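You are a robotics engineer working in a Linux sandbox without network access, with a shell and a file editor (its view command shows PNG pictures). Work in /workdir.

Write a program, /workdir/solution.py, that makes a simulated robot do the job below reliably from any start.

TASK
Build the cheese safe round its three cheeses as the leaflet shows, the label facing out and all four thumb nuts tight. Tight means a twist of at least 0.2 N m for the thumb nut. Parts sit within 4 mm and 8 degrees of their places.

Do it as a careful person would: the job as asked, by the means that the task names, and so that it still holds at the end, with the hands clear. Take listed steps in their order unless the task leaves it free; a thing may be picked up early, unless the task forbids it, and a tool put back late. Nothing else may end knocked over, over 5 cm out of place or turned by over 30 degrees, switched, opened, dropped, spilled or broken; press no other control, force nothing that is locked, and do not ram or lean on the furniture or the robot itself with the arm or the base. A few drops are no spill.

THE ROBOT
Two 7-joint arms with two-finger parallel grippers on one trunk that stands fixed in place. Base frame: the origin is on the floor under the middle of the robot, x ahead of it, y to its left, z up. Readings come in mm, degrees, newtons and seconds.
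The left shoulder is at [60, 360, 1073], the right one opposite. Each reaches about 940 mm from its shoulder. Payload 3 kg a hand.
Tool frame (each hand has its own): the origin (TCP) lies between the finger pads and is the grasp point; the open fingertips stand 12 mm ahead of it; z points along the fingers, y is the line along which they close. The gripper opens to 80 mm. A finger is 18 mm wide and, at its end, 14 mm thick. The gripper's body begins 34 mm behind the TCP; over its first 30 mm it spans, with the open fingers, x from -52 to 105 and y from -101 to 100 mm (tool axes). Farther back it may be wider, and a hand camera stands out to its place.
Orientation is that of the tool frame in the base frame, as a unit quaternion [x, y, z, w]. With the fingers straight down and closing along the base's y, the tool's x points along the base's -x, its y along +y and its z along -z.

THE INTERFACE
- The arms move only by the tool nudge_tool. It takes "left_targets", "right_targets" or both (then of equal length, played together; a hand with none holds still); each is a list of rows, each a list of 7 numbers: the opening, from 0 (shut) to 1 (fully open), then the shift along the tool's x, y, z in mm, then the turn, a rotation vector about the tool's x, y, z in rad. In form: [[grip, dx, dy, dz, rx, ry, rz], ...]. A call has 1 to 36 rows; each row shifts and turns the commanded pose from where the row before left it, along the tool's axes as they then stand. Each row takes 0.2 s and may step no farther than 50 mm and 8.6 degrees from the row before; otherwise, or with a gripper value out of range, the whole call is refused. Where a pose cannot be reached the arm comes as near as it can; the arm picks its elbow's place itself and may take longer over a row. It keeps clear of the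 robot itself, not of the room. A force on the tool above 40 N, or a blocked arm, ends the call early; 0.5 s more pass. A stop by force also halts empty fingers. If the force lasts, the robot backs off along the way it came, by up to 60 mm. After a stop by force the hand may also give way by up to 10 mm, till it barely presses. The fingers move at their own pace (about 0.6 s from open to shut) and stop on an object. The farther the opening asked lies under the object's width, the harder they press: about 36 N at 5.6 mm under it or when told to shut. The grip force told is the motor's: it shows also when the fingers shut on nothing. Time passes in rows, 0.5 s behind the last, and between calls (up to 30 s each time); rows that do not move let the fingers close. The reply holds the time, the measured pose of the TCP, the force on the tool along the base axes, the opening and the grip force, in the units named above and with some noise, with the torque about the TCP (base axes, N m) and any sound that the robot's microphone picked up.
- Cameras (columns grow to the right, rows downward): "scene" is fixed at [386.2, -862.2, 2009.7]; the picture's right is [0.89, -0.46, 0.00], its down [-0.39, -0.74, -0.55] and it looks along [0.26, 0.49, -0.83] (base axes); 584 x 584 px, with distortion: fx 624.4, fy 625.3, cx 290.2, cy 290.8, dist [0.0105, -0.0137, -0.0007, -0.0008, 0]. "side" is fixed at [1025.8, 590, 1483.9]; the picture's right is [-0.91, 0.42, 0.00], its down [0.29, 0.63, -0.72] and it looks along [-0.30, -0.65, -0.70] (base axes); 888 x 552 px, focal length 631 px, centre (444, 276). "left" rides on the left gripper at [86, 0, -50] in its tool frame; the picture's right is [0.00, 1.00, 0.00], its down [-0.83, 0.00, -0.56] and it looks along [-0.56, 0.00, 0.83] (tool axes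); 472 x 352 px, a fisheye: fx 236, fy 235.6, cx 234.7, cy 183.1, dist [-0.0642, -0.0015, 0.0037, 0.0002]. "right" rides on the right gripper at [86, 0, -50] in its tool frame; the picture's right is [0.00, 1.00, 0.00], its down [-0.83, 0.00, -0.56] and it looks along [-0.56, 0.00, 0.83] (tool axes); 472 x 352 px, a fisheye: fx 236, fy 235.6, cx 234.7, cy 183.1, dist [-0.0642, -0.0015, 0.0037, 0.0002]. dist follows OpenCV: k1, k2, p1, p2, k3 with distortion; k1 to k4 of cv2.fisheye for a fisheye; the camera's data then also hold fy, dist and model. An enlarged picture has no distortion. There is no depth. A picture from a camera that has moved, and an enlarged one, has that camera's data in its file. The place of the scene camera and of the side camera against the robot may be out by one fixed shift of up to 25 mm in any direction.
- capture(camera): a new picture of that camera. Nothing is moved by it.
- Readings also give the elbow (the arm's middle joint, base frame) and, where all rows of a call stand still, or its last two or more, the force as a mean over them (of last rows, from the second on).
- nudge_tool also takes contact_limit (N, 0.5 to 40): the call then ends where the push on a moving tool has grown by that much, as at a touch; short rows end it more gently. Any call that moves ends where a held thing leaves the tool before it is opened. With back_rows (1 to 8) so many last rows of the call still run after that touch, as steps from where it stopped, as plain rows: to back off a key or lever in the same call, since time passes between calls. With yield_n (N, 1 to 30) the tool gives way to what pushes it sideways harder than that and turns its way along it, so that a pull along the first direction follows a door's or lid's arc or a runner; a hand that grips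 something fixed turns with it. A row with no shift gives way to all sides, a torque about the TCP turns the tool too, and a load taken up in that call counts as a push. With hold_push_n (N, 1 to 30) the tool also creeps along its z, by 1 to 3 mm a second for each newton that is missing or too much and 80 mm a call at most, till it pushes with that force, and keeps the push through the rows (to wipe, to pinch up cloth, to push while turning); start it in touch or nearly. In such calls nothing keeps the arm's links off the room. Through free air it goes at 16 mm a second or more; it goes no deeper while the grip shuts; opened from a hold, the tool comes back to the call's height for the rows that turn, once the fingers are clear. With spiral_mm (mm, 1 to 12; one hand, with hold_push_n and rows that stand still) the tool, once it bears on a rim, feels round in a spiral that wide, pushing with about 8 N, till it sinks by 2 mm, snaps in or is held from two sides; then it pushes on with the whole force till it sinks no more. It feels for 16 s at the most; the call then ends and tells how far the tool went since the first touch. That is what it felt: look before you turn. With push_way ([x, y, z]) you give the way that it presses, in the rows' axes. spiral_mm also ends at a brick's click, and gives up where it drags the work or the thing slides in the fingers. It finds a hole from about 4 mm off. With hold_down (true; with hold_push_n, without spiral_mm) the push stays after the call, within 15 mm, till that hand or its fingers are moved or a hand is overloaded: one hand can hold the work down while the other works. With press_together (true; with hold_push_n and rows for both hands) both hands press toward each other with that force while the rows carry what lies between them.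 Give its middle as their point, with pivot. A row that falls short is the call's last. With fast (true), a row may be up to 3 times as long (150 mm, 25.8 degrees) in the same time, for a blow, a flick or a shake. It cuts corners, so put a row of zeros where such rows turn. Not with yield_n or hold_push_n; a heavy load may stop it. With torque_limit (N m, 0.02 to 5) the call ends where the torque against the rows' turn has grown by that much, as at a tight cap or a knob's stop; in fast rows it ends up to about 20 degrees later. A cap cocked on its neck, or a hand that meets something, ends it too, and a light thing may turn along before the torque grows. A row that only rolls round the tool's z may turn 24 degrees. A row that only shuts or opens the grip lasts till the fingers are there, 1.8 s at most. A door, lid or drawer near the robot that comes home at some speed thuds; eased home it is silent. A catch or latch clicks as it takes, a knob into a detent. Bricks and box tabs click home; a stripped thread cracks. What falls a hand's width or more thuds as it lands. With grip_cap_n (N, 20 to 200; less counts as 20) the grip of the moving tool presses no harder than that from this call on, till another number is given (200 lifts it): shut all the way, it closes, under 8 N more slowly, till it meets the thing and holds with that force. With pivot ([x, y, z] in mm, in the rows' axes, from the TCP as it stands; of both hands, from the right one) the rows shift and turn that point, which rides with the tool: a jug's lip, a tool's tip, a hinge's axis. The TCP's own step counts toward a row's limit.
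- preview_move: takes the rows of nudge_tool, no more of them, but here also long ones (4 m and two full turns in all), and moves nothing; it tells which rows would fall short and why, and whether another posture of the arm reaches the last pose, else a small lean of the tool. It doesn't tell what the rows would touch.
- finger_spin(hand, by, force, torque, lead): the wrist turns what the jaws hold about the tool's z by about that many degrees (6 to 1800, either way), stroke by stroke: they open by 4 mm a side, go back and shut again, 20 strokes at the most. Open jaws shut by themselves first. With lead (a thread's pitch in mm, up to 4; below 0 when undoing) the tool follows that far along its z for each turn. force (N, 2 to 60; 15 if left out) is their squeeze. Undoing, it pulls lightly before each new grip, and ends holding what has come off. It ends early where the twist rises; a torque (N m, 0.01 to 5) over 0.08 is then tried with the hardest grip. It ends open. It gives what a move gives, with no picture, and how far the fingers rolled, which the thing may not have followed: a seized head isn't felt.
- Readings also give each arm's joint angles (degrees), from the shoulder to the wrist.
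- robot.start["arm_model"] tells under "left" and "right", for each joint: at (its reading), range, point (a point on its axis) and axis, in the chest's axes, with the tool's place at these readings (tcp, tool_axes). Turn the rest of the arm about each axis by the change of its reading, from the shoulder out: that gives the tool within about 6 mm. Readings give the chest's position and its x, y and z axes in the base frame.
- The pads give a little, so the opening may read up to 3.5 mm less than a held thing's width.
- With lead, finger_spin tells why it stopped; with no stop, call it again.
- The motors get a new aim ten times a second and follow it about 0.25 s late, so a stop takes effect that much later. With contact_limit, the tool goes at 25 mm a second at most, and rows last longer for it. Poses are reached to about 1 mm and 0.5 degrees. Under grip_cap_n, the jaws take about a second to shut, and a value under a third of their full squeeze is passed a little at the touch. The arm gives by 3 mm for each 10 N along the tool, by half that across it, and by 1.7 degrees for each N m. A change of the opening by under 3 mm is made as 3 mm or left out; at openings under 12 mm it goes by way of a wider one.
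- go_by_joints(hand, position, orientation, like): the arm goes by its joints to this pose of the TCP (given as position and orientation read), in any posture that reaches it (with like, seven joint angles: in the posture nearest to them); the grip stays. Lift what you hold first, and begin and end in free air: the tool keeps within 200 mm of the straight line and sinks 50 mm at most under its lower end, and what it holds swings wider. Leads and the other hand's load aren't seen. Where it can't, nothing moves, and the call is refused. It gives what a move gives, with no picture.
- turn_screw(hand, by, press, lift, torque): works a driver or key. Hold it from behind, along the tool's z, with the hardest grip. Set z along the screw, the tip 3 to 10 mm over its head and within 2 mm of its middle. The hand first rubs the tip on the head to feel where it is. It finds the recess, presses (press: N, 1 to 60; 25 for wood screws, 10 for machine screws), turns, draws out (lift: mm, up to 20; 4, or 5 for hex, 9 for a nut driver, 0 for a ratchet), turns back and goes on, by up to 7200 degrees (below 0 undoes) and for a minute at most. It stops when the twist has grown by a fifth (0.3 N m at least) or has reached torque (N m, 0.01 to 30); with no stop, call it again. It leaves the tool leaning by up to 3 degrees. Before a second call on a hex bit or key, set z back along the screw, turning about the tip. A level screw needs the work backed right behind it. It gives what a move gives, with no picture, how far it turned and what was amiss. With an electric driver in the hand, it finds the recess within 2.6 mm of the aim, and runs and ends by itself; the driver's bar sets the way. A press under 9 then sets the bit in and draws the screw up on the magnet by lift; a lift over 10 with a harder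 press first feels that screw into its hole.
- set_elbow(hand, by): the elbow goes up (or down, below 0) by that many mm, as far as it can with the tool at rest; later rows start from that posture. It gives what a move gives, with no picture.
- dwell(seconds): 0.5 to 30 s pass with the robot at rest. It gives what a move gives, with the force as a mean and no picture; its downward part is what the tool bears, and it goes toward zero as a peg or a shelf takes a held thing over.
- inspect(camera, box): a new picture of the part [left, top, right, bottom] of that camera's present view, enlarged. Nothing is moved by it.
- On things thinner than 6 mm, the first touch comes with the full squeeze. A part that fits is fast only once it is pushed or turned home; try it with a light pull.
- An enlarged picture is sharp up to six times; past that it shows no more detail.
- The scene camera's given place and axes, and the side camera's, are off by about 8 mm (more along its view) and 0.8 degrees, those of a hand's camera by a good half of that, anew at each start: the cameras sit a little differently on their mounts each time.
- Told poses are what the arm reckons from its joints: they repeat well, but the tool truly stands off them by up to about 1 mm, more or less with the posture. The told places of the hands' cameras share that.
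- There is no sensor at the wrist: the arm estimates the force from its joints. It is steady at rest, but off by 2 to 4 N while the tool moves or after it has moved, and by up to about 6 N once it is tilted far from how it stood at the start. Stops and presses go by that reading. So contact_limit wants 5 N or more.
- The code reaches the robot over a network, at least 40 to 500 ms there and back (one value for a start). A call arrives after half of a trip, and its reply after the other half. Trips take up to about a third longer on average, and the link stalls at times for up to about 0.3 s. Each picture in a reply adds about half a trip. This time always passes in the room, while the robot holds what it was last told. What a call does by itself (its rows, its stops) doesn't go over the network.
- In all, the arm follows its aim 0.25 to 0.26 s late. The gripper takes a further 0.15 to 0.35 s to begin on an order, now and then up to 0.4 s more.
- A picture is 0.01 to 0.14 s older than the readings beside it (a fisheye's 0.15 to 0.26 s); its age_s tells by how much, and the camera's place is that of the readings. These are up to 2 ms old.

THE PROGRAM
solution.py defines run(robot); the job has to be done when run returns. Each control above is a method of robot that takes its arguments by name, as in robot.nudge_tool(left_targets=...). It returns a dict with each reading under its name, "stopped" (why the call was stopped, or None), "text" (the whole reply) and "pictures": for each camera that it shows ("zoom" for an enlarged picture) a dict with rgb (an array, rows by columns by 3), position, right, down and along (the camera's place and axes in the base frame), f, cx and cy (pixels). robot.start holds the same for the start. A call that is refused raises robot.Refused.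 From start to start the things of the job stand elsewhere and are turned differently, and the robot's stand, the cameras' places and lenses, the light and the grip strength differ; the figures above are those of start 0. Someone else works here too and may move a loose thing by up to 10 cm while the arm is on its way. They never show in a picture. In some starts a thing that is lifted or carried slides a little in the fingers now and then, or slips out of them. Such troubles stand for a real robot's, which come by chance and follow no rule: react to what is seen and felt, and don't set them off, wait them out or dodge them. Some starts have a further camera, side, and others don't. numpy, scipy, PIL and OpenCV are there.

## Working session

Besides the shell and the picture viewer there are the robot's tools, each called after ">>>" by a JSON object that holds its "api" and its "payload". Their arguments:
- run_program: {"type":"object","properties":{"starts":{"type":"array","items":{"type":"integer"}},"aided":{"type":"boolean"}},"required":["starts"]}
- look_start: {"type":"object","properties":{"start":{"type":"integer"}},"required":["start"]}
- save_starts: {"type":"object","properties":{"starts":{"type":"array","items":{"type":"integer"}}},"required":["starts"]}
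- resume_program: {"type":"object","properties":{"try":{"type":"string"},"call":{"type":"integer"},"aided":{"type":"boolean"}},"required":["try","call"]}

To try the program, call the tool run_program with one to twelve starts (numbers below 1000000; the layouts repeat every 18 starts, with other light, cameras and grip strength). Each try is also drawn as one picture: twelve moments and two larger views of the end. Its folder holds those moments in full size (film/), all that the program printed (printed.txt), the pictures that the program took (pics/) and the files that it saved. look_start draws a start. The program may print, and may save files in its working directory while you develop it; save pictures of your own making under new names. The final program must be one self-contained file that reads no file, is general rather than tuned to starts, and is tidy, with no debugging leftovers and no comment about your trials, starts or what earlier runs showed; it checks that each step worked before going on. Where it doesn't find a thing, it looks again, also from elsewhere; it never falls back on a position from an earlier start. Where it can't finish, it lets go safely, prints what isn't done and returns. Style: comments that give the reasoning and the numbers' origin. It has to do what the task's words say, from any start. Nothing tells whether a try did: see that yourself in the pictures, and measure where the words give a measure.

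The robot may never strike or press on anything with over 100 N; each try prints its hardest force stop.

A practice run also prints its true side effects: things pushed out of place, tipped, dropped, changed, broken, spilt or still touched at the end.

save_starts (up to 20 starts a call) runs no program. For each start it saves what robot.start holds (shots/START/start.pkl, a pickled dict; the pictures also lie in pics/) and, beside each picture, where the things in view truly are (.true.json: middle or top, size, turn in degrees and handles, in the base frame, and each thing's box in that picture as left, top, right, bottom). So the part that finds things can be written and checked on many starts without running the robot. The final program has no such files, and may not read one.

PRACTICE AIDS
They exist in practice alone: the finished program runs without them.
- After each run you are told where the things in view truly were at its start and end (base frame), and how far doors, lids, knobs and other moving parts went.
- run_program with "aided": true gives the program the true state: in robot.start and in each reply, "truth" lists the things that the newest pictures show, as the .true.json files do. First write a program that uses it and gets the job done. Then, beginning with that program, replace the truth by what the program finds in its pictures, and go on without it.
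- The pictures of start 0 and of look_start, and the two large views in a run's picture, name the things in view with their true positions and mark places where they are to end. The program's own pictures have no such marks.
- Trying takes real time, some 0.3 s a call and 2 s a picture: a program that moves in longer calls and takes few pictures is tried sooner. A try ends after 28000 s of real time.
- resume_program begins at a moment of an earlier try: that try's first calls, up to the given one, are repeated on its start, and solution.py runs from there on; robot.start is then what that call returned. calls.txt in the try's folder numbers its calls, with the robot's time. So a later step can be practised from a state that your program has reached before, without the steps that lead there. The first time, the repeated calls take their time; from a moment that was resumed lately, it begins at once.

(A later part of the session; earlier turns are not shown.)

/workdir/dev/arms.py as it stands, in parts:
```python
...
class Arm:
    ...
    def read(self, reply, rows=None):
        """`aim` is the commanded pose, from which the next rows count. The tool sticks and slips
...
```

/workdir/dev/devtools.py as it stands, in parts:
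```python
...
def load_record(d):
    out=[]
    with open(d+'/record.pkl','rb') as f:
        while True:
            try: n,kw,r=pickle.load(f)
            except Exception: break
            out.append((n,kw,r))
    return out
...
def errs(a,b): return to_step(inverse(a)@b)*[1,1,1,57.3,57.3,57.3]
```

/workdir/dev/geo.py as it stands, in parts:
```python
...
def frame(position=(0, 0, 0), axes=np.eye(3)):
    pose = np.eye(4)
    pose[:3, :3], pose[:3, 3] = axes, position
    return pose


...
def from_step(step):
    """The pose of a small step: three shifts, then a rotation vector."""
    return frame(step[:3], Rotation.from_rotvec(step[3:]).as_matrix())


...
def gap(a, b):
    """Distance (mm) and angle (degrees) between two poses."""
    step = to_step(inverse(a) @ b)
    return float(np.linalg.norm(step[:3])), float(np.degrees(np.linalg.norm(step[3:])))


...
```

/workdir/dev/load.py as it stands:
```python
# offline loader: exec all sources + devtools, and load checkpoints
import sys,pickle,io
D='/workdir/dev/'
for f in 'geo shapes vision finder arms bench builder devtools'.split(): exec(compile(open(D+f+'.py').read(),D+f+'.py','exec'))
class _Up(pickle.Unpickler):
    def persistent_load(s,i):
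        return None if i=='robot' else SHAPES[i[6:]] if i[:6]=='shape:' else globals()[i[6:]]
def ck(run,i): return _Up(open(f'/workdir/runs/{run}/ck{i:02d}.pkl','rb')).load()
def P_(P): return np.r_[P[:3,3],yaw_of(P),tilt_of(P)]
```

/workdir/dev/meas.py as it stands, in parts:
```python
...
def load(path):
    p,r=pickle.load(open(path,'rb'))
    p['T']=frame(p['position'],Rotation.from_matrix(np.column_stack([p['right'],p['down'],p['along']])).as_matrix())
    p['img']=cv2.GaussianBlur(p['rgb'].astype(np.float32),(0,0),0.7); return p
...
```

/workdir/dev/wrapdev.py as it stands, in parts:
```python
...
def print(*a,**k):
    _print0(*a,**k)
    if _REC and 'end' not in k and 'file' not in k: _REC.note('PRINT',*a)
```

```bash
cd /workdir; cat > /tmp/a.py <<'E'
exec(open('/workdir/dev/load.py').read())
for s in (0,1,2,3,5,11):
  R=load_record(f'/workdir/runs/012_start{s}')
  for h in('left','right'):
    def P(r): return frame(r[h+'_position'],Rotation.from_quat(r[h+'_orientation']).as_matrix())
    C=P(R[0][2])
    for i,(n,kw,r) in enumerate(R):
        if isinstance(r,str) or h+'_targets' not in kw: continue
        for row in kw[h+'_targets']: C=C@from_step(np.array(row[1:]))
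        e=errs(C,P(r)); extra={k:v for k,v in r.items() if not k.startswith(('left_','right_','chest','pictures','text','clock','stopped'))}
        if not r['stopped'] and (gap(C,P(r))[0]>2.5 or gap(C,P(r))[1]>1.2 or any('hand' in k for k in extra)): print(s,h,i,e,len(kw[h+'_targets']),r[h+'_contact_force'],extra,r[h+'_joint angles'])
        C=P(r)
  keys={k for n,kw,r in R if not isinstance(r,str) for k in r if not k.startswith(('left_','right_'))}; 
print(keys)
E
python3 /tmp/a.py | cut -c1-330
```

```text
0 left 202 [ 1.41 -1.92 -2.24 -0.53  0.26 -0.22] 15 [0.3, 1.0, 0.8] {"left joints allow a turn about the tool's z of": [210.0, -170.0], "right joints allow a turn about the tool's z of": [210.0, -150.0]} [-32.6, -22.7, 23.3, 142.1, 9.9, 59.3, -15.9]
0 left 434 [ 1.85  0.13  1.71  0.38 -0.04 -0.31] 19 [-1.0, 1.9, 0.1] {"left joints allow a turn about the tool's z of": [250.0, -110.0], "right joints allow a turn about the tool's z of": [180.0, -170.0]} [-119.4, 45.4, 119.6, 139.6, -40.3, 72.1, 24.4]
0 right 434 [-2.37  0.26  2.18 -0.35 -0.29 -0.37] 19 [-0.9, -0.8, -1.5] {"left joints allow a turn about the tool's z of": [250.0, -110.0], "right joints allow a turn about the tool's z of": [180.0, -170.0]} [-146.0, -37.4, 111.5, 97.4, 36.8, 71.4, -46.0]
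0 right 476 [ 1.   -1.85 -5.24 -0.32 -1.21 -0.02] 2 [-6.1, -0.2, 10.0] {"right joints allow a turn about the tool's z of": [160.0, -190.0]} [-107.3, -50.5, 92.3, 112.4, 54.9, 71.5, -37.3]
0 right 479 [-0.76  0.99  4.13  0.09  1.15  0.11] 2 [0.2, -1.0, -1.4] {"right joints allow a turn about the tool's z of": [160.0, -190.0]} [-107.7, -50.3, 92.6, 111.4, 53.6, 72.7, -36.3]
0 right 481 [ 1.25 -1.25 -5.72  0.04 -1.11 -0.08] 3 [-5.4, -0.4, 12.8] {"right joints allow a turn about the tool's z of": [160.0, -200.0]} [-118.4, -51.3, 98.6, 98.6, 45.2, 88.2, -32.0]
0 right 482 [-0.57 -0.02  2.44 -0.01  0.23 -0.  ] 4 [-4.2, -0.4, 6.9] {"right joints allow a turn about the tool's z of": [160.0, -200.0]} [-118.6, -53.2, 99.1, 99.2, 46.9, 87.6, -32.7]
0 right 484 [-0.55  0.98  3.04 -0.04  0.92  0.11] 2 [0.1, -0.6, -1.6] {"right joints allow a turn about the tool's z of": [160.0, -200.0]} [-119.0, -52.1, 98.3, 97.2, 45.2, 90.3, -32.0]
0 right 486 [ 2.28 -1.05 -4.39  0.09 -0.93  0.04] 3 [-6.0, -0.1, 10.5] {"right joints allow a turn about the tool's z of": [160.0, -200.0]} [-129.0, -54.9, 104.3, 84.4, 40.5, 104.1, -29.5]
0 right 488 [-0.89  0.32  2.45 -0.03  0.34  0.11] 2 [0.4, -0.5, -0.7] {"right joints allow a turn about the tool's z of": [160.0, -200.0]} [-128.6, -53.7, 103.2, 83.9, 40.1, 104.5, -29.2]
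0 right 490 [  6.53  -1.22 -13.49   0.04  -4.19   0.14] 3 [-6.0, -1.0, 33.7] {"right joints allow a turn about the tool's z of": [160.0, -200.0]} [-136.3, -57.5, 108.1, 73.3, 38.1, 113.9, -27.7]
0 right 492 [-7.64  0.44 12.72 -0.    4.34 -0.31] 8 [0.7, -0.1, -0.8] {"right joints allow a turn about the tool's z of": [160.0, -200.0]} [-139.9, -58.2, 109.3, 67.0, 36.6, 120.6, -27.3]
0 right 506 [ 2.76 -0.99 -4.8   0.36 -1.45  0.05] 5 [-4.0, -0.6, 13.2] {"right joints allow a turn about the tool's z of": [160.0, -200.0], 'stops so far': '1, the hardest at 40 N'} [-137.7, -58.6, 108.1, 70.6, 37.8, 117.2, -27.6]
0 right 508 [ 2.9  -1.   -5.92 -0.19 -2.17  0.21] 2 [-5.5, -1.2, 25.5] {"right joints allow a turn about the tool's z of": [160.0, -200.0], 'stops so far': '1, the hardest at 40 N'} [-136.0, -58.0, 107.3, 73.5, 38.7, 114.2, -27.8]
0 right 510 [-6.61  0.84 10.16  0.09  3.59 -0.14] 7 [0.8, -0.9, -2.6] {"right joints allow a turn about the tool's z of": [160.0, -200.0], 'stops so far': '1, the hardest at 40 N'} [-139.4, -58.3, 108.3, 67.4, 37.2, 120.5, -27.4]
0 right 516 [ 2.97 -1.92 -4.55 -0.08 -1.43  0.05] 4 [-4.5, 0.4, 13.3] {"right joints allow a turn about the tool's z of": [160.0, -200.0], 'stops so far': '1, the hardest at 40 N'} [-137.7, -58.7, 107.8, 70.7, 38.1, 117.3, -27.8]
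0 right 518 [ 2.55 -1.23 -5.96 -0.03 -1.7   0.18] 2 [-6.1, -0.9, 24.9] {"right joints allow a turn about the tool's z of": [160.0, -200.0], 'stops so far': '1, the hardest at 40 N'} [-136.2, -58.0, 107.2, 73.6, 39.2, 114.4, -28.3]
0 right 520 [-6.69  2.76  9.29 -0.02  3.12 -0.16] 8 [0.5, -0.5, -1.3] {"right joints allow a turn about the tool's z of": [160.0, -200.0], 'stops so far': '1, the hardest at 40 N'} [-139.1, -58.2, 108.1, 67.8, 37.8, 120.3, -27.6]
1 left 150 [-2.36  0.6  -2.03 -0.28  0.1   0.17] 15 [0.3, -0.3, 0.8] {"left joints allow a turn about the tool's z of": [210.0, -170.0], "right joints allow a turn about the tool's z of": [210.0, -150.0]} [-22.7, -21.1, 13.9, 141.9, 5.6, 58.7, -12.7]
1 left 190 [-2.11  1.11 -1.29 -0.1   0.26  0.13] 15 [0.6, 0.7, -2.1] {"left joints allow a turn about the tool's z of": [250.0, -130.0], "right joints allow a turn about the tool's z of": [200.0, -150.0]} [-2.7, -20.6, -5.1, 141.9, -2.2, 58.8, -6.3]
1 right 39 [-0.35 -1.73 -2.75 -0.45 -0.04  0.22] 17 [-1.2, 0.5, 0.3] {"right joints allow a turn about the tool's z of": [110.0, -240.0]} [17.8, 47.1, -1.5, 65.9, 1.6, 67.1, 16.2]
1 right 106 [-0.64 -0.82  2.34 -0.18  0.08  0.33] 18 [-1.3, 0.9, -0.4] {"right joints allow a turn about the tool's z of": [190.0, -170.0]} [25.4, 43.4, 19.5, 80.9, -15.6, 58.6, -52.1]
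1 right 112 [-0.75 -2.34  2.28 -0.04  0.15 -0.04] 30 [-0.7, 0.7, -0.4] {"right joints allow a turn about the tool's z of": [50.0, -300.0]} [-1.2, 29.9, -16.8, 82.0, 9.1, 69.4, 72.1]
1 right 196 [-0.05 -1.8   1.98 -0.26  0.42  0.12] 31 [-0.5, 2.0, -1.2] {"right joints allow a turn about the tool's z of": [40.0, -280.0]} [-7.5, 4.5, -10.0, 117.4, 1.4, 58.0, 73.1]
1 right 273 [ 1.28 -0.17 -2.7   0.21 -0.32  0.04] 4 [-1.2, -2.1, 4.6] {"right joints allow a turn about the tool's z of": [230.0, -120.0]} [-11.9, 29.2, 1.7, 88.7, 1.1, 61.9, -99.2]
1 right 277 [-2.28 -0.14  2.07 -0.08 -0.08  0.08] 12 [0.5, 2.5, -2.3] {"right joints allow a turn about the tool's z of": [230.0, -120.0]} [-12.3, 27.4, 2.0, 85.6, 1.1, 66.6, -99.2]
1 right 300 [ 5.27 -0.65 -3.62  0.08 -0.49  0.46] 2 [-2.3, -6.1, 7.1] {"right joints allow a turn about the tool's z of": [240.0, -120.0]} [-7.7, 28.3, 0.0, 88.4, -9.2, 62.4, -94.3]
1 right 303 [-4.51 -0.69  2.99 -0.23  0.4  -0.26] 2 [-2.3, 1.8, 0.3] {"right joints allow a turn about the tool's z of": [240.0, -120.0]} [-7.3, 28.1, 0.1, 88.1, -9.6, 63.2, -93.9]
1 right 308 [ 1.13 -1.53 -3.12  0.04 -0.07 -0.03] 24 [-1.5, 0.6, 6.8] {"right joints allow a turn about the tool's z of": [240.0, -140.0]} [-2.5, 38.1, -3.7, 93.3, -22.0, 49.1, -81.6]
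1 right 310 [-1.28  0.17  2.84  0.   -0.    0.  ] 3 [-2.4, 2.3, -1.7] {"right joints allow a turn about the tool's z of": [240.0, -140.0]} [-1.6, 34.3, -3.0, 93.3, -21.5, 53.2, -81.8]
2 right 91 [-0.04 -0.08  2.57 -0.08 -0.08  0.  ] 3 [1.0, 0.6, 1.1] {"right joints allow a turn about the tool's z of": [240.0, -150.0]} [-17.2, 31.8, 11.0, 109.6, -6.3, 39.6, -88.4]
2 right 115 [ 647.17 -111.81   11.22    0.23    0.04 -179.77] 29 [0.6, -0.3, 0.6] {'right hand out of reach, approached as far as the arm can': 'row 4 (row 4: the arm is stretched; short by 11.0 mm and 0.0 degrees)', "right joints allow a turn about the tool's z of": [170.0, -160.0]} [33.6, 61.2, 14.2, 28.7, -12.5, 90.9, -45.0]
2 right 117 [283.06 -49.02   5.18   0.1   -0.14 -78.18] 11 [-0.2, -0.9, 1.1] {'right hand out of reach, approached as far as the arm can': 'row 1 (row 1: the arm is stretched; short by 28.0 mm and 8.0 degrees)', "right joints allow a turn about the tool's z of": [170.0, -160.0]} [33.6, 61.2, 14.2, 28.7, -12.5, 90.8, -44.5]
2 right 119 [282.31 -51.01   5.43   0.04  -0.19 -78.45] 11 [-0.9, 0.6, 0.1] {'right hand out of reach, approached as far as the arm can': 'row 1 (row 1: the arm is stretched; short by 29.0 mm and 7.0 degrees)', "right joints allow a turn about the tool's z of": [170.0, -160.0]} [33.7, 60.4, 12.8, 30.1, -11.2, 90.1, -44.7]
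2 right 121 [281.94 -49.08   5.13   0.14  -0.21 -77.55] 11 [0.2, 0.4, -0.6] {'right hand out of reach, approached as far as the arm can': 'row 1 (row 1: the arm is stretched; short by 28.0 mm and 7.0 degrees)', "right joints allow a turn about the tool's z of": [170.0, -160.0]} [34.5, 60.2, 10.2, 30.3, -9.0, 89.7, -44.4]
2 right 123 [281.49 -48.39   5.54   0.01  -0.27 -77.57] 11 [0.4, 0.4, -0.6] {'right hand out of reach, approached as far as the arm can': 'row 1 (row 1: the arm is stretched; short by 28.0 mm and 7.0 degrees)', "right joints allow a turn about the tool's z of": [170.0, -170.0]} [34.6, 60.9, 10.1, 29.0, -9.0, 90.2, -44.0]
2 right 125 [282.54 -47.96   5.43  -0.05  -0.15 -77.84] 11 [0.4, 0.4, -0.6] {'right hand out of reach, approached as far as the arm can': 'row 1 (row 1: the arm is stretched; short by 28.0 mm and 7.0 degrees)', "right joints allow a turn about the tool's z of": [170.0, -170.0]} [34.6, 60.9, 10.1, 29.0, -9.0, 90.2, -44.0]
3 right 23 [ 0.12  0.75  2.57  0.9  -0.03  0.09] 2 [-1.4, 1.3, -2.9] {"right joints allow a turn about the tool's z of": [210.0, -140.0]} [-10.3, 67.1, 8.3, 53.6, -9.7, 56.9, -77.5]
3 right 31 [ 1.6  -2.92 -1.3   0.07 -0.    0.52] 20 [-1.0, 1.4, -1.2] {"right joints allow a turn about the tool's z of": [220.0, -140.0]} [10.5, 57.9, 18.1, 67.1, -18.1, 57.7, -78.8]
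3 right 170 [-1.31  2.22 -0.39  0.06  0.06 -0.19] 15 [-0.8, 1.6, -0.2] {"left joints allow a turn about the tool's z of": [210.0, -170.0], "right joints allow a turn about the tool's z of": [210.0, -170.0]} [20.0, 37.0, 23.7, 92.9, -17.7, 53.8, -54.9]
3 right 202 [ 3.15  2.67 -0.17 -0.36  0.05 -0.23] 13 [-0.5, 1.7, 0.3] {"left joints allow a turn about the tool's z of": [200.0, -170.0], "right joints allow a turn about the tool's z of": [90.0, -260.0]} [16.7, 38.5, 28.0, 92.1, -20.8, 54.6, 37.3]
3 right 237 [ 0.68  2.17 -1.5   0.24  0.18 -0.06] 17 [-0.3, 0.7, -1.1] {"left joints allow a turn about the tool's z of": [250.0, -110.0], "right joints allow a turn about the tool's z of": [220.0, -130.0]} [-39.1, 45.2, 44.4, 67.7, -30.5, 78.4, -85.6]
5 left 185 [-0.62  0.44 -2.84  0.01 -0.4   0.  ] 16 [1.6, -1.1, -1.4] {"left joints allow a turn about the tool's z of": [200.0, -200.0], 'stops so far': '1, the hardest at 40 N'} [8.4, 26.7, 21.9, 113.9, -14.3, 42.1, -36.0]
5 right 111 [-0.51 -2.55  0.05  0.26  0.04  0.01] 26 [0.2, 0.7, -0.5] {"right joints allow a turn about the tool's z of": [50.0, -300.0]} [-1.4, 29.6, -17.1, 81.9, 8.9, 69.9, 74.8]
5 right 192 [-1.28  0.69 -2.23  0.09 -0.33 -0.03] 15 [-1.6, 0.6, 0.3] {"left joints allow a turn about the tool's z of": [210.0, -170.0], "right joints allow a turn about the tool's z of": [210.0, -170.0], 'stops so far': '1, the hardest at 40 N'} [14.3, 35.8, 28.1, 96.5, -20.3, 52.8, -54.8]
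5 right 198 [ 0.34  2.61 -0.44  0.2  -0.15 -0.7 ] 31 [-0.1, 1.0, -0.3] {"right joints allow a turn about the tool's z of": [40.0, -280.0], 'stops so far': '1, the hardest at 40 N'} [-16.4, 4.3, -0.6, 117.1, 0.0, 58.6, 77.1]
5 right 247 [-0.61 -2.36  0.91 -0.16 -0.3  -0.37] 23 [0.3, 1.0, -0.6] {"left joints allow a turn about the tool's z of": [320.0, -10.0], "right joints allow a turn about the tool's z of": [170.0, -250.0], 'stops so far': '1, the hardest at 40 N'} [-29.1, -21.9, 19.7, 142.1, 8.5, 58.7, -15.4]
11 left 269 [ 0.68  2.29  0.93 -0.32  0.35 -0.33] 20 [0.3, 0.7, 1.0] {"left joints allow a turn about the tool's z of": [220.0, -200.0], "right joints allow a turn about the tool's z of": [130.0, -250.0]} [-27.2, 39.6, 37.9, 113.5, -21.9, 4.9, -17.9]
11 left 339 [-1.22 -2.19 -0.06 -0.06  0.02  0.18] 10 [1.9, -0.7, 1.0] {"left joints allow a turn about the tool's z of": [130.0, -230.0], "right joints allow a turn about the tool's z of": [170.0, -250.0]} [-125.8, -32.9, 140.1, 116.6, 112.3, 29.0, -112.7]
11 right 175 [ 1.42 -1.13  2.08  0.05  0.19 -0.02] 15 [-0.5, -0.2, 0.8] {"left joints allow a turn about the tool's z of": [210.0, -170.0], "right joints allow a turn about the tool's z of": [200.0, -140.0]} [14.2, 59.5, 25.0, 53.6, -22.6, 70.8, -69.5]
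11 right 181 [ 1.43 -0.42 -2.52 -0.02 -0.35 -0.19] 32 [-0.6, 0.7, 0.4] {"right joints allow a turn about the tool's z of": [40.0, -280.0]} [8.1, 4.8, -26.0, 116.9, 1.8, 58.7, 76.0]
11 right 393 [ 1.05  2.25  1.6   0.06 -0.2   0.4 ] 18 [-0.8, 0.4, -0.2] {"right joints allow a turn about the tool's z of": [240.0, -120.0]} [-25.3, 35.5, 12.6, 88.4, -9.1, 57.0, -99.7]
11 right 405 [-3.44  2.31  2.29  1.18 -0.45 50.31] 1 [-0.5, -0.5, 1.7] {"right joints allow a turn about the tool's z of": [200.0, -170.0]} [-16.5, 35.2, 2.2, 91.3, -6.1, 51.8, -50.5]
11 right 449 [ 1.65 -2.2   0.82  0.24 -0.2  50.54] 1 [0.1, -0.6, 1.8] {"right joints allow a turn about the tool's z of": [190.0, -170.0]} [-17.7, 36.1, 3.5, 89.4, -7.1, 53.4, -50.4]
11 right 550 [1.11 2.07 1.2  0.15 0.15 0.13] 20 [-0.4, 0.3, 0.2] {"right joints allow a turn about the tool's z of": [240.0, -120.0]} [-21.3, 34.8, 7.6, 88.8, -5.4, 56.5, -101.9]
11 right 562 [ 6.42 -0.43  0.07  0.02 -0.14 40.53] 1 [0.0, -0.1, 1.5] {"right joints allow a turn about the tool's z of": [200.0, -160.0]} [-16.0, 35.8, 1.0, 89.8, -6.8, 53.2, -60.3]
11 right 576 [-0.39 -2.41 -1.31  0.07  0.01  0.  ] 22 [-0.8, 0.4, 0.0] {"right joints allow a turn about the tool's z of": [200.0, -180.0]} [21.4, 47.5, 17.0, 91.4, -18.2, 44.0, -43.6]
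{'1.21 times; it has an f, cx and cy of its own', '5.35 times; it has an f, cx and cy of its own', '1.80 times; it has an f, cx and cy of its own', '2.20 times; it has an f, cx and cy of its own', '1.86 times; it has an f, cx and cy of its own', '1.87 times; it has an f, cx and cy of its own', '2.37 times; it has an f, cx and cy
```

```bash
cd /workdir; cat > /tmp/a.py <<'E'
exec(open('/workdir/dev/load.py').read())
for s in (0,1,3,5,11):
  R=load_record(f'/workdir/runs/012_start{s}')
  for h in('left','right'):
    J=[(i,np.array(r[h+'_joint angles']),r[h+'_position'],r[h+'_elbow']) for i,(n,kw,r) in enumerate(R) if not isinstance(r,str) and h+'_targets' in kw]
    A=np.array([j for _,j,_,_ in J]); print(s,h,'min',A.min(0).round(),'max',A.max(0).round())
    if (s,h) in((0,'right'),(11,'left')):
        for (i,j,p,e),(i0,j0,_,_) in zip(J[1:],J):
            if np.abs(j-j0)[:3].max()>15 and i>(330 if s==0 else 225) and i<450: print('    ',i,j.round(),np.round(p),np.round(e))
print({k:[j['range'] for j in v['joints']] if 'joints' in v else v.keys() for k,v in R[0][2]['arm_model'].items()})
E
python3 /tmp/a.py | cut -c1-330
```

```text
0 left min [-122.  -24.    1.   52. -104.    8.  -62.] max [ 22.  73. 121. 142.  14.  75. 111.]
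0 right min [-150.  -68.   -7.   45.  -40.   25. -138.] max [ 31.  72. 127. 142.  56. 126.  71.]
     355 [-24. -21.  15. 142.   6.  59. -13.] [ 481. -420. 1061.] [  32. -324. 1396.]
     368 [  8.  47.  24.  77. -20.  61.  20.] [729. -48. 909.] [ 334. -289. 1235.]
     374 [-33.   0.  33. 122.  -0.  58. -92.] [ 600. -358. 1046.] [ 144. -360. 1389.]
     387 [-39. -24.  30. 142.  14.  59. -19.] [ 480. -420. 1060.] [  37. -289. 1391.]
     394 [-25.   4.  51. 129.  -5.  48.   4.] [ 534. -129.  982.] [ 156. -334. 1384.]
     396 [-24.  24.  57. 118. -26.  51. -42.] [559. -64. 953.] [ 244. -364. 1343.]
     403 [-36.  46.  43.  66. -30.  78. -90.] [ 790. -490. 1038.] [ 309. -474. 1251.]
     418 [-65. -34.  52. 141.  30.  65. -32.] [ 480. -421. 1060.] [  62. -209. 1362.]
     425 [-74. -27.  98. 125.  34.  56. -20.] [ 535. -106.  982.] [  97. -188. 1348.]
     427 [-94. -28. 122. 115.  30.  53. -78.] [560. -41. 953.] [ 142. -179. 1332.]
     434 [-146.  -37.  112.   97.   37.   71.  -46.] [ 660. -590. 1037.] [ 282. -303. 1306.]
     449 [-79. -48.  62. 139.  44.  74. -43.] [ 480. -420. 1060.] [  93. -140. 1312.]
1 left min [-136.  -22.  -22.   68.  -25.   -2. -125.] max [ 30.  56. 132. 142. 101.  68.  36.]
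1 right min [ -29.  -21.  -17.   45.  -22.   26. -173.] max [ 26.  74.  37. 142.  14.  74.  73.]
3 left min [-121.  -23.    6.   80. -122.    8.  -63.] max [ 23.  75. 120. 142.  12.  73. 118.]
3 right min [-150.  -58.  -13.   49.  -41.   24. -178.] max [ 24.  72. 125. 142.  62.  78.  73.]
5 left min [-122.  -21.   -4.   80.  -79.   25.  -78.] max [ 23.  72. 121. 142.   5.  72. 110.]
5 right min [ -72.  -26.  -17.   49.  -41.   26. -172.] max [ 29.  72.  68. 142.  18.  76.  79.]
11 left min [-138.  -54.    0.   51.  -43.    5. -136.] max [ 23.  63. 141. 143. 115.  74.  70.]
     238 [-25.  41.  34. 104.  57.   8. -97.] [785. 313. 892.] [ 313.  427. 1268.]
     244 [ -13.   23.   40.  127.   61.   30. -120.] [560.  54. 902.] [ 250.  349. 1338.]
     254 [-50. -27.  39. 142.  19.  61. -24.] [ 480.  421. 1059.] [  46.  262. 1384.]
     269 [-27.  40.  38. 114. -22.   5. -18.] [746. 213. 900.] [ 307.  430. 1275.]
     275 [-39.  47.  66. 128. -24.  20. -54.] [559.  32. 905.] [ 304.  461. 1266.]
     285 [-136.   31.  131.  141.  -26.   64.   13.] [ 481.  420. 1060.] [  20.  486. 1371.]
     308 [-135.  -44.  136.  101.   86.   39.  -88.] [777. 255. 899.] [ 286.  214. 1257.]
     314 [-109.  -26.  135.  122.   77.   49. -118.] [559.  34. 905.] [ 177.  200. 1333.]
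     324 [-138.   30.  134.  141.  -24.   63.   11.] [ 480.  421. 1060.] [  19.  478. 1375.]
     339 [-126.  -33.  140.  117.  112.   29. -113.] [691. 188. 893.] [ 235.  209. 1304.]
     345 [-116.  -24.  137.  125.   85.   55. -129.] [560.  54. 903.] [ 191.  218. 1336.]
     355 [-137.   31.  133.  141.  -24.   63.   12.] [ 479.  419. 1060.] [  19.  482. 1373.]
     419 [-115.    2.  127.  119.   -2.   63.   13.] [ 590.  250. 1080.] [ 136.  353. 1391.]
     422 [-118.  -38.  139.   80.   26.   71.   19.] [ 660.  -20. 1020.] [ 223.  169. 1282.]
     431 [-133.   33.  129.  141.  -28.   64.   14.] [ 480.  420. 1060.] [  19.  497. 1366.]
11 right min [ -34.  -22.  -26.   47.  -23.   25. -154.] max [ 36.  73.  33. 142.  12.  77.  92.]
{'left': dict_keys(['at', 'range', 'point', 'axis', 'slides', 'tcp', 'tool_axes']), 'right': dict_keys(['at', 'range', 'point', 'axis', 'slides', 'tcp', 'tool_axes'])}
```

```bash
cd /workdir; dev/lg 012_start11 16 17 170; dev/lg 012_start11 9 10 150; for s in 0 1 3 5 11; do grep "hold" runs/012_start$s/log.txt | grep -v panel | awk '{k=$4; if($5=="cheese")v=$7; else v=$6; printf "%s:%s ",k,v}' | cut -c1-420; echo; done
```

```text
[369 495] ===== 16 roof
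[370 498] play r13 [ 678.4 -443. 995.5 265.06 -0. 0. ] w79.9 g0.0 F[-0.9 -0.4 0. ] 
[371 498] fit base sup 0.88 d [-0.19 -0.38 -0.41 0.09 -0.07 -0.04] at [ 677.87 -442.84 739.8 -95.12 0.11]
[372 501] play r12 [ 679.9 -690.3 837. 179.89 -0.11 0.23] w28.8 g0.0 F[-1.4 0.1 0.8] 
[373 501] fit roof sup 0.93 d [ 0.7 0.5 -0.84 0. -0.03 -0.12] at [ 679.29 -690.67 739.41 179.78 0.03]
[374 502] play r2 [ 679.8 -690. 791. 179.89 -0.23 0.11] w28.8 g0.1 F[-0.5 0.2 0.5] 
[375 504] play r6 [ 679.7 -689.8 766.3 179.89 -0.23 0.11] w28.8 g0.0 F[-1.2 0.7 1.4] CL7
[376 505] play r1 [ 679.6 -689.8 766.4 179.89 0.23 0.11] w16.1 g43.9 F[-0.9 1.3 2. ] 
[377 506] play r1 [ 679.7 -690. 780.9 179.89 0.34 -0.11] w16.1 g43.5 F[-0.2 -0.8 -2.3] 
[378 510] play r17 [ 678. -442.6 947.6 264.49 0.07 0.25] w16.1 g43.7 F[-0.1 0.6 -2.8] 
[379 510] hold roof sup 0.92 d(tool) [-0.54 0.05 -1.06 -0.12 -0.16 0.21] at [-0.41 0.11 25.93 -0.12 -0.36 0.21]
[380 512] play r2 [ 678.2 -442.8 936.9 265.06 0.23 0.25] w16.1 g43.8 F[-0.5 0.6 -2.1] 
[381 513] play r4 [ 677.6 -443.4 923.4 265.06 0.23 0.25] w16.1 g43.8 F[-0.6 0. -2.3] CL7
[382 513] hold roof sup 0.93 d(tool) [-0.02 -0.07 0.02 0.07 0.02 -0.17] at [-0.43 0.01 25.96 -0.06 -0.35 0.04]
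[383 514] play r4 [ 677.6 -442.8 910.1 265.06 0.23 0.25] w16.1 g44.2 F[-0.6 -0.6 -1. ] CL7
[384 516] play r1 [ 677.7 -442.9 910.2 265.06 0.23 0.25] w29.0 g0.1 F[ 0.1 -0.2 1.5] 
[385 517] play r3 [ 676.9 -442.6 980.2 265.06 0.23 0.25] w29.0 g0.0 F[0.2 0.1 1.5] 
[386 517] fit roof sup 0.92 d [ 0.22 1.22 -0.46 -0.37 -0.12 -0.01] at [ 678.86 -442.96 883.34 -95.14 0.39]
[134 168] ===== 9 post 2
[135 173] play r20 [615.9 184.3 908.7 208.96 0.53 -0.25] w38.9 g0.1 F[-0.3 0.5 1.3] 
[136 173] fit post sup 1.00 d [-0.96 -1.69 -0.08 -0.06 0. 1.48] at [616.92 184.3 739.52 120.39 0.06]
[137 174] play r1 [617.5 184.3 886.8 210.6 -0.14 -0.08] w38.9 g0.1 F[0.3 0.7 1.9] 
[138 176] play r6 [617.3 184.3 864.5 210.6 -0.14 -0.08] w38.9 g0.1 F[-0.7 -0.7 2.1] CL7
[139 177] play r1 [617.3 184.3 864.4 210.13 -0.14 -0.08] w26.0 g43.9 F[ 0. -0.5 1.4] 
[140 178] play r1 [617. 184. 878.9 210.13 -0.03 -0.11] w26.0 g43.8 F[0.6 0.1 0.5] 
[141 183] play r19 [ 758.3 -355.1 1044.9 264.16 -0.09 0.08] w26.0 g44.3 F[ 0.5 1. -0.3] 
[142 183] hold post sup 0.98 d(tool) [-0.35 0.2 -0.56 0.11 -0.08 -0.16] at [ 0.11 -0.04 124.32 0.08 -0.09 89.84]
[143 183] fit base sup 0.77 d [-0.22 -0.67 0.17 0.03 -0.09 0.59] at [ 678.27 -442.8 739.87 -94.96 0.09]
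[144 184] play r2 [ 756.7 -353.7 1034.5 265.38 0.32 0.01] w26.0 g43.7 F[-0.8 0.3 -0.1] 
[145 186] play r4 [ 756.9 -353.6 1022.8 265.06 0.16 0.01] w26.0 g43.8 F[-1.5 0.2 0.3] CL7
[146 186] hold post sup 0.98 d(tool) [-0.01 0.03 0.02 -0.03 -0.01 -0.05] at [ 0.07 0.06 124.34 0.05 -0.07 89.79]
[147 192] play r29 [ 756.7 -353.6 888.5 265.06 0.24 0.09] w26.0 g43.5 F[-0.7 -0.2 0.8] CL7
[148 193] play r2 [ 756.6 -353.7 887.2 265.06 0.24 0.09] w26.0 g44.3 F[-0.8 0.4 0.9] 
[149 194] STOP
[149 194] play r3 [ 756.5 -353.6 884.2 265.06 0.16 0.01] w26.0 g43.5 F[-1. 0.4 1.9] CL7
[150 195] play r1 [ 756.5 -354. 900.3 265.06 0.16 0.01] w26.0 g43.4 F[ 0. 0. -0.7] 
[151 195] hold post sup 0.98 d(tool) [-0.14 0.06 -0.05 -0.26 0.09 -0.13] at [ 0.17 0.58 124.27 -0.05 0.18 89.72]
[152 196] play r2 [ 756.5 -353.8 887.5 264.49 0.24 0.09] w26.0 g44.3 F[-0.8 0.4 0.8] 
[153 198] STOP
[153 198] play r3 [ 756.6 -353.8 883.9 264.57 0.24 0.09] w26.0 g43.9 F[0.4 0.3 0.6] CL7
[154 198] play r1 [ 756.3 -354. 900.6 264.57 0.16 0.01] w26.0 g43.8 F[ 0. -0.1 -0.8] 
[155 198] hold post sup 0.97 d(tool) [-0.09 -0.03 -0.16 0.02 0.04 -0.15] at [ 0.17 0.51 124.1 0. 0.2 89.56]
[156 200] play r2 [ 755.6 -353.5 887.6 264.57 0.24 0.09] w26.0 g44.0 F[-0.8 0.3 0.9] 
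[157 201] play r3 [ 755.6 -354.2 878.1 264.49 -0.34 0.31] w26.0 g44.3 F[0.7 0.4 0.4] CL7
[158 201] hold post sup 0.98 d(tool) [-0.01 0.03 -0.02 0.04 -0.18 -0.11] at [ -0.22 0.46 124.09 -0.11 0.03 89.45]
[159 202] play r1 [ 755.5 -354.1 877. 264.49 -0.34 0.31] w38.9 g0.1 F[-0.2 0.5 1.4] 
[160 203] play r2 [ 755.4 -354.7 923.3 264.49 -0.34 0.31] w38.9 g0.0 F[-0.6 0.2 0.8] 
[161 203] fit post sup 0.99 d [-0.4 -1.34 -0.52 -0.21 0.1 -0.17] at [ 756.72 -352.88 753.25 174.88 0.24]
roof:0.91 rack:0.96 rack:0.97 rack:0.96 goat:0.94 ashed:0.76 washed:0.87 post:0.95 post:0.92 post:0.90 post:0.87 post:0.88 post:0.87 post:0.88 post:0.86 post:0.86 post:0.88 post:0.88 post:0.86 post:0.93 post:0.93 post:0.87 post:0.88 post:0.87 post:0.88 post:0.91 post:0.99 post:0.96 post:0.99 post:0.95 post:0.97 post:0.90 post:0.92 post:0.91 post:0.91 post:0.92 post:0.91 post:0.93 post:0.90 post:0.93 post:0.92 post:0.

roof:0.98 rack:0.94 rack:0.97 rack:0.95 goat:0.95 ashed:0.84 ashed:0.85 washed:0.89 post:0.94 post:0.96 post:0.92 post:0.91 post:0.93 post:0.95 post:0.89 post:0.96 post:0.99 post:0.92 post:0.90 post:0.94 post:0.97 post:0.91 post:0.90 post:0.84 post:0.88 post:0.91 post:0.94 post:0.82 post:0.87 post:0.91 

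roof:0.93 rack:0.98 rack:0.98 rack:0.97 goat:0.96 ashed:0.75 washed:0.88 post:0.98 post:0.98 post:0.97 post:0.93 post:1.00 post:0.99 post:0.97 post:0.97 post:0.91 post:0.97 post:0.97 post:0.94 post:0.88 post:0.98 post:0.95 post:0.93 

roof:0.91 rack:0.96 rack:0.96 rack:0.94 goat:0.94 ashed:0.85 washed:0.86 post:0.88 post:0.90 post:0.89 post:0.94 post:0.92 post:0.88 post:0.85 post:0.89 post:0.97 post:0.95 post:0.93 post:0.90 post:0.96 post:0.85 post:0.89 post:0.83 post:0.89 post:0.90 post:0.95 post:0.94 post:0.91 

roof:0.97 rack:0.96 rack:0.97 rack:0.98 rack:0.98 goat:0.96 ashed:0.89 ashed:0.92 ashed:0.93 washed:0.97 post:1.00 post:0.99 post:0.96 post:0.95 post:0.98 post:0.98 post:0.98 post:0.97 post:0.98 post:0.98 post:0.95 post:0.97 post:0.98 post:0.98 post:0.97 post:0.97 post:0.90 post:0.98 post:0.98 post:0.92 roof:0.92 roof:0.93 nut:0.97 nut:0.97 nut:0.94 nut:1.00 finger_spin:jaws the:are finger_spin:jaws the:are finger_sp
```

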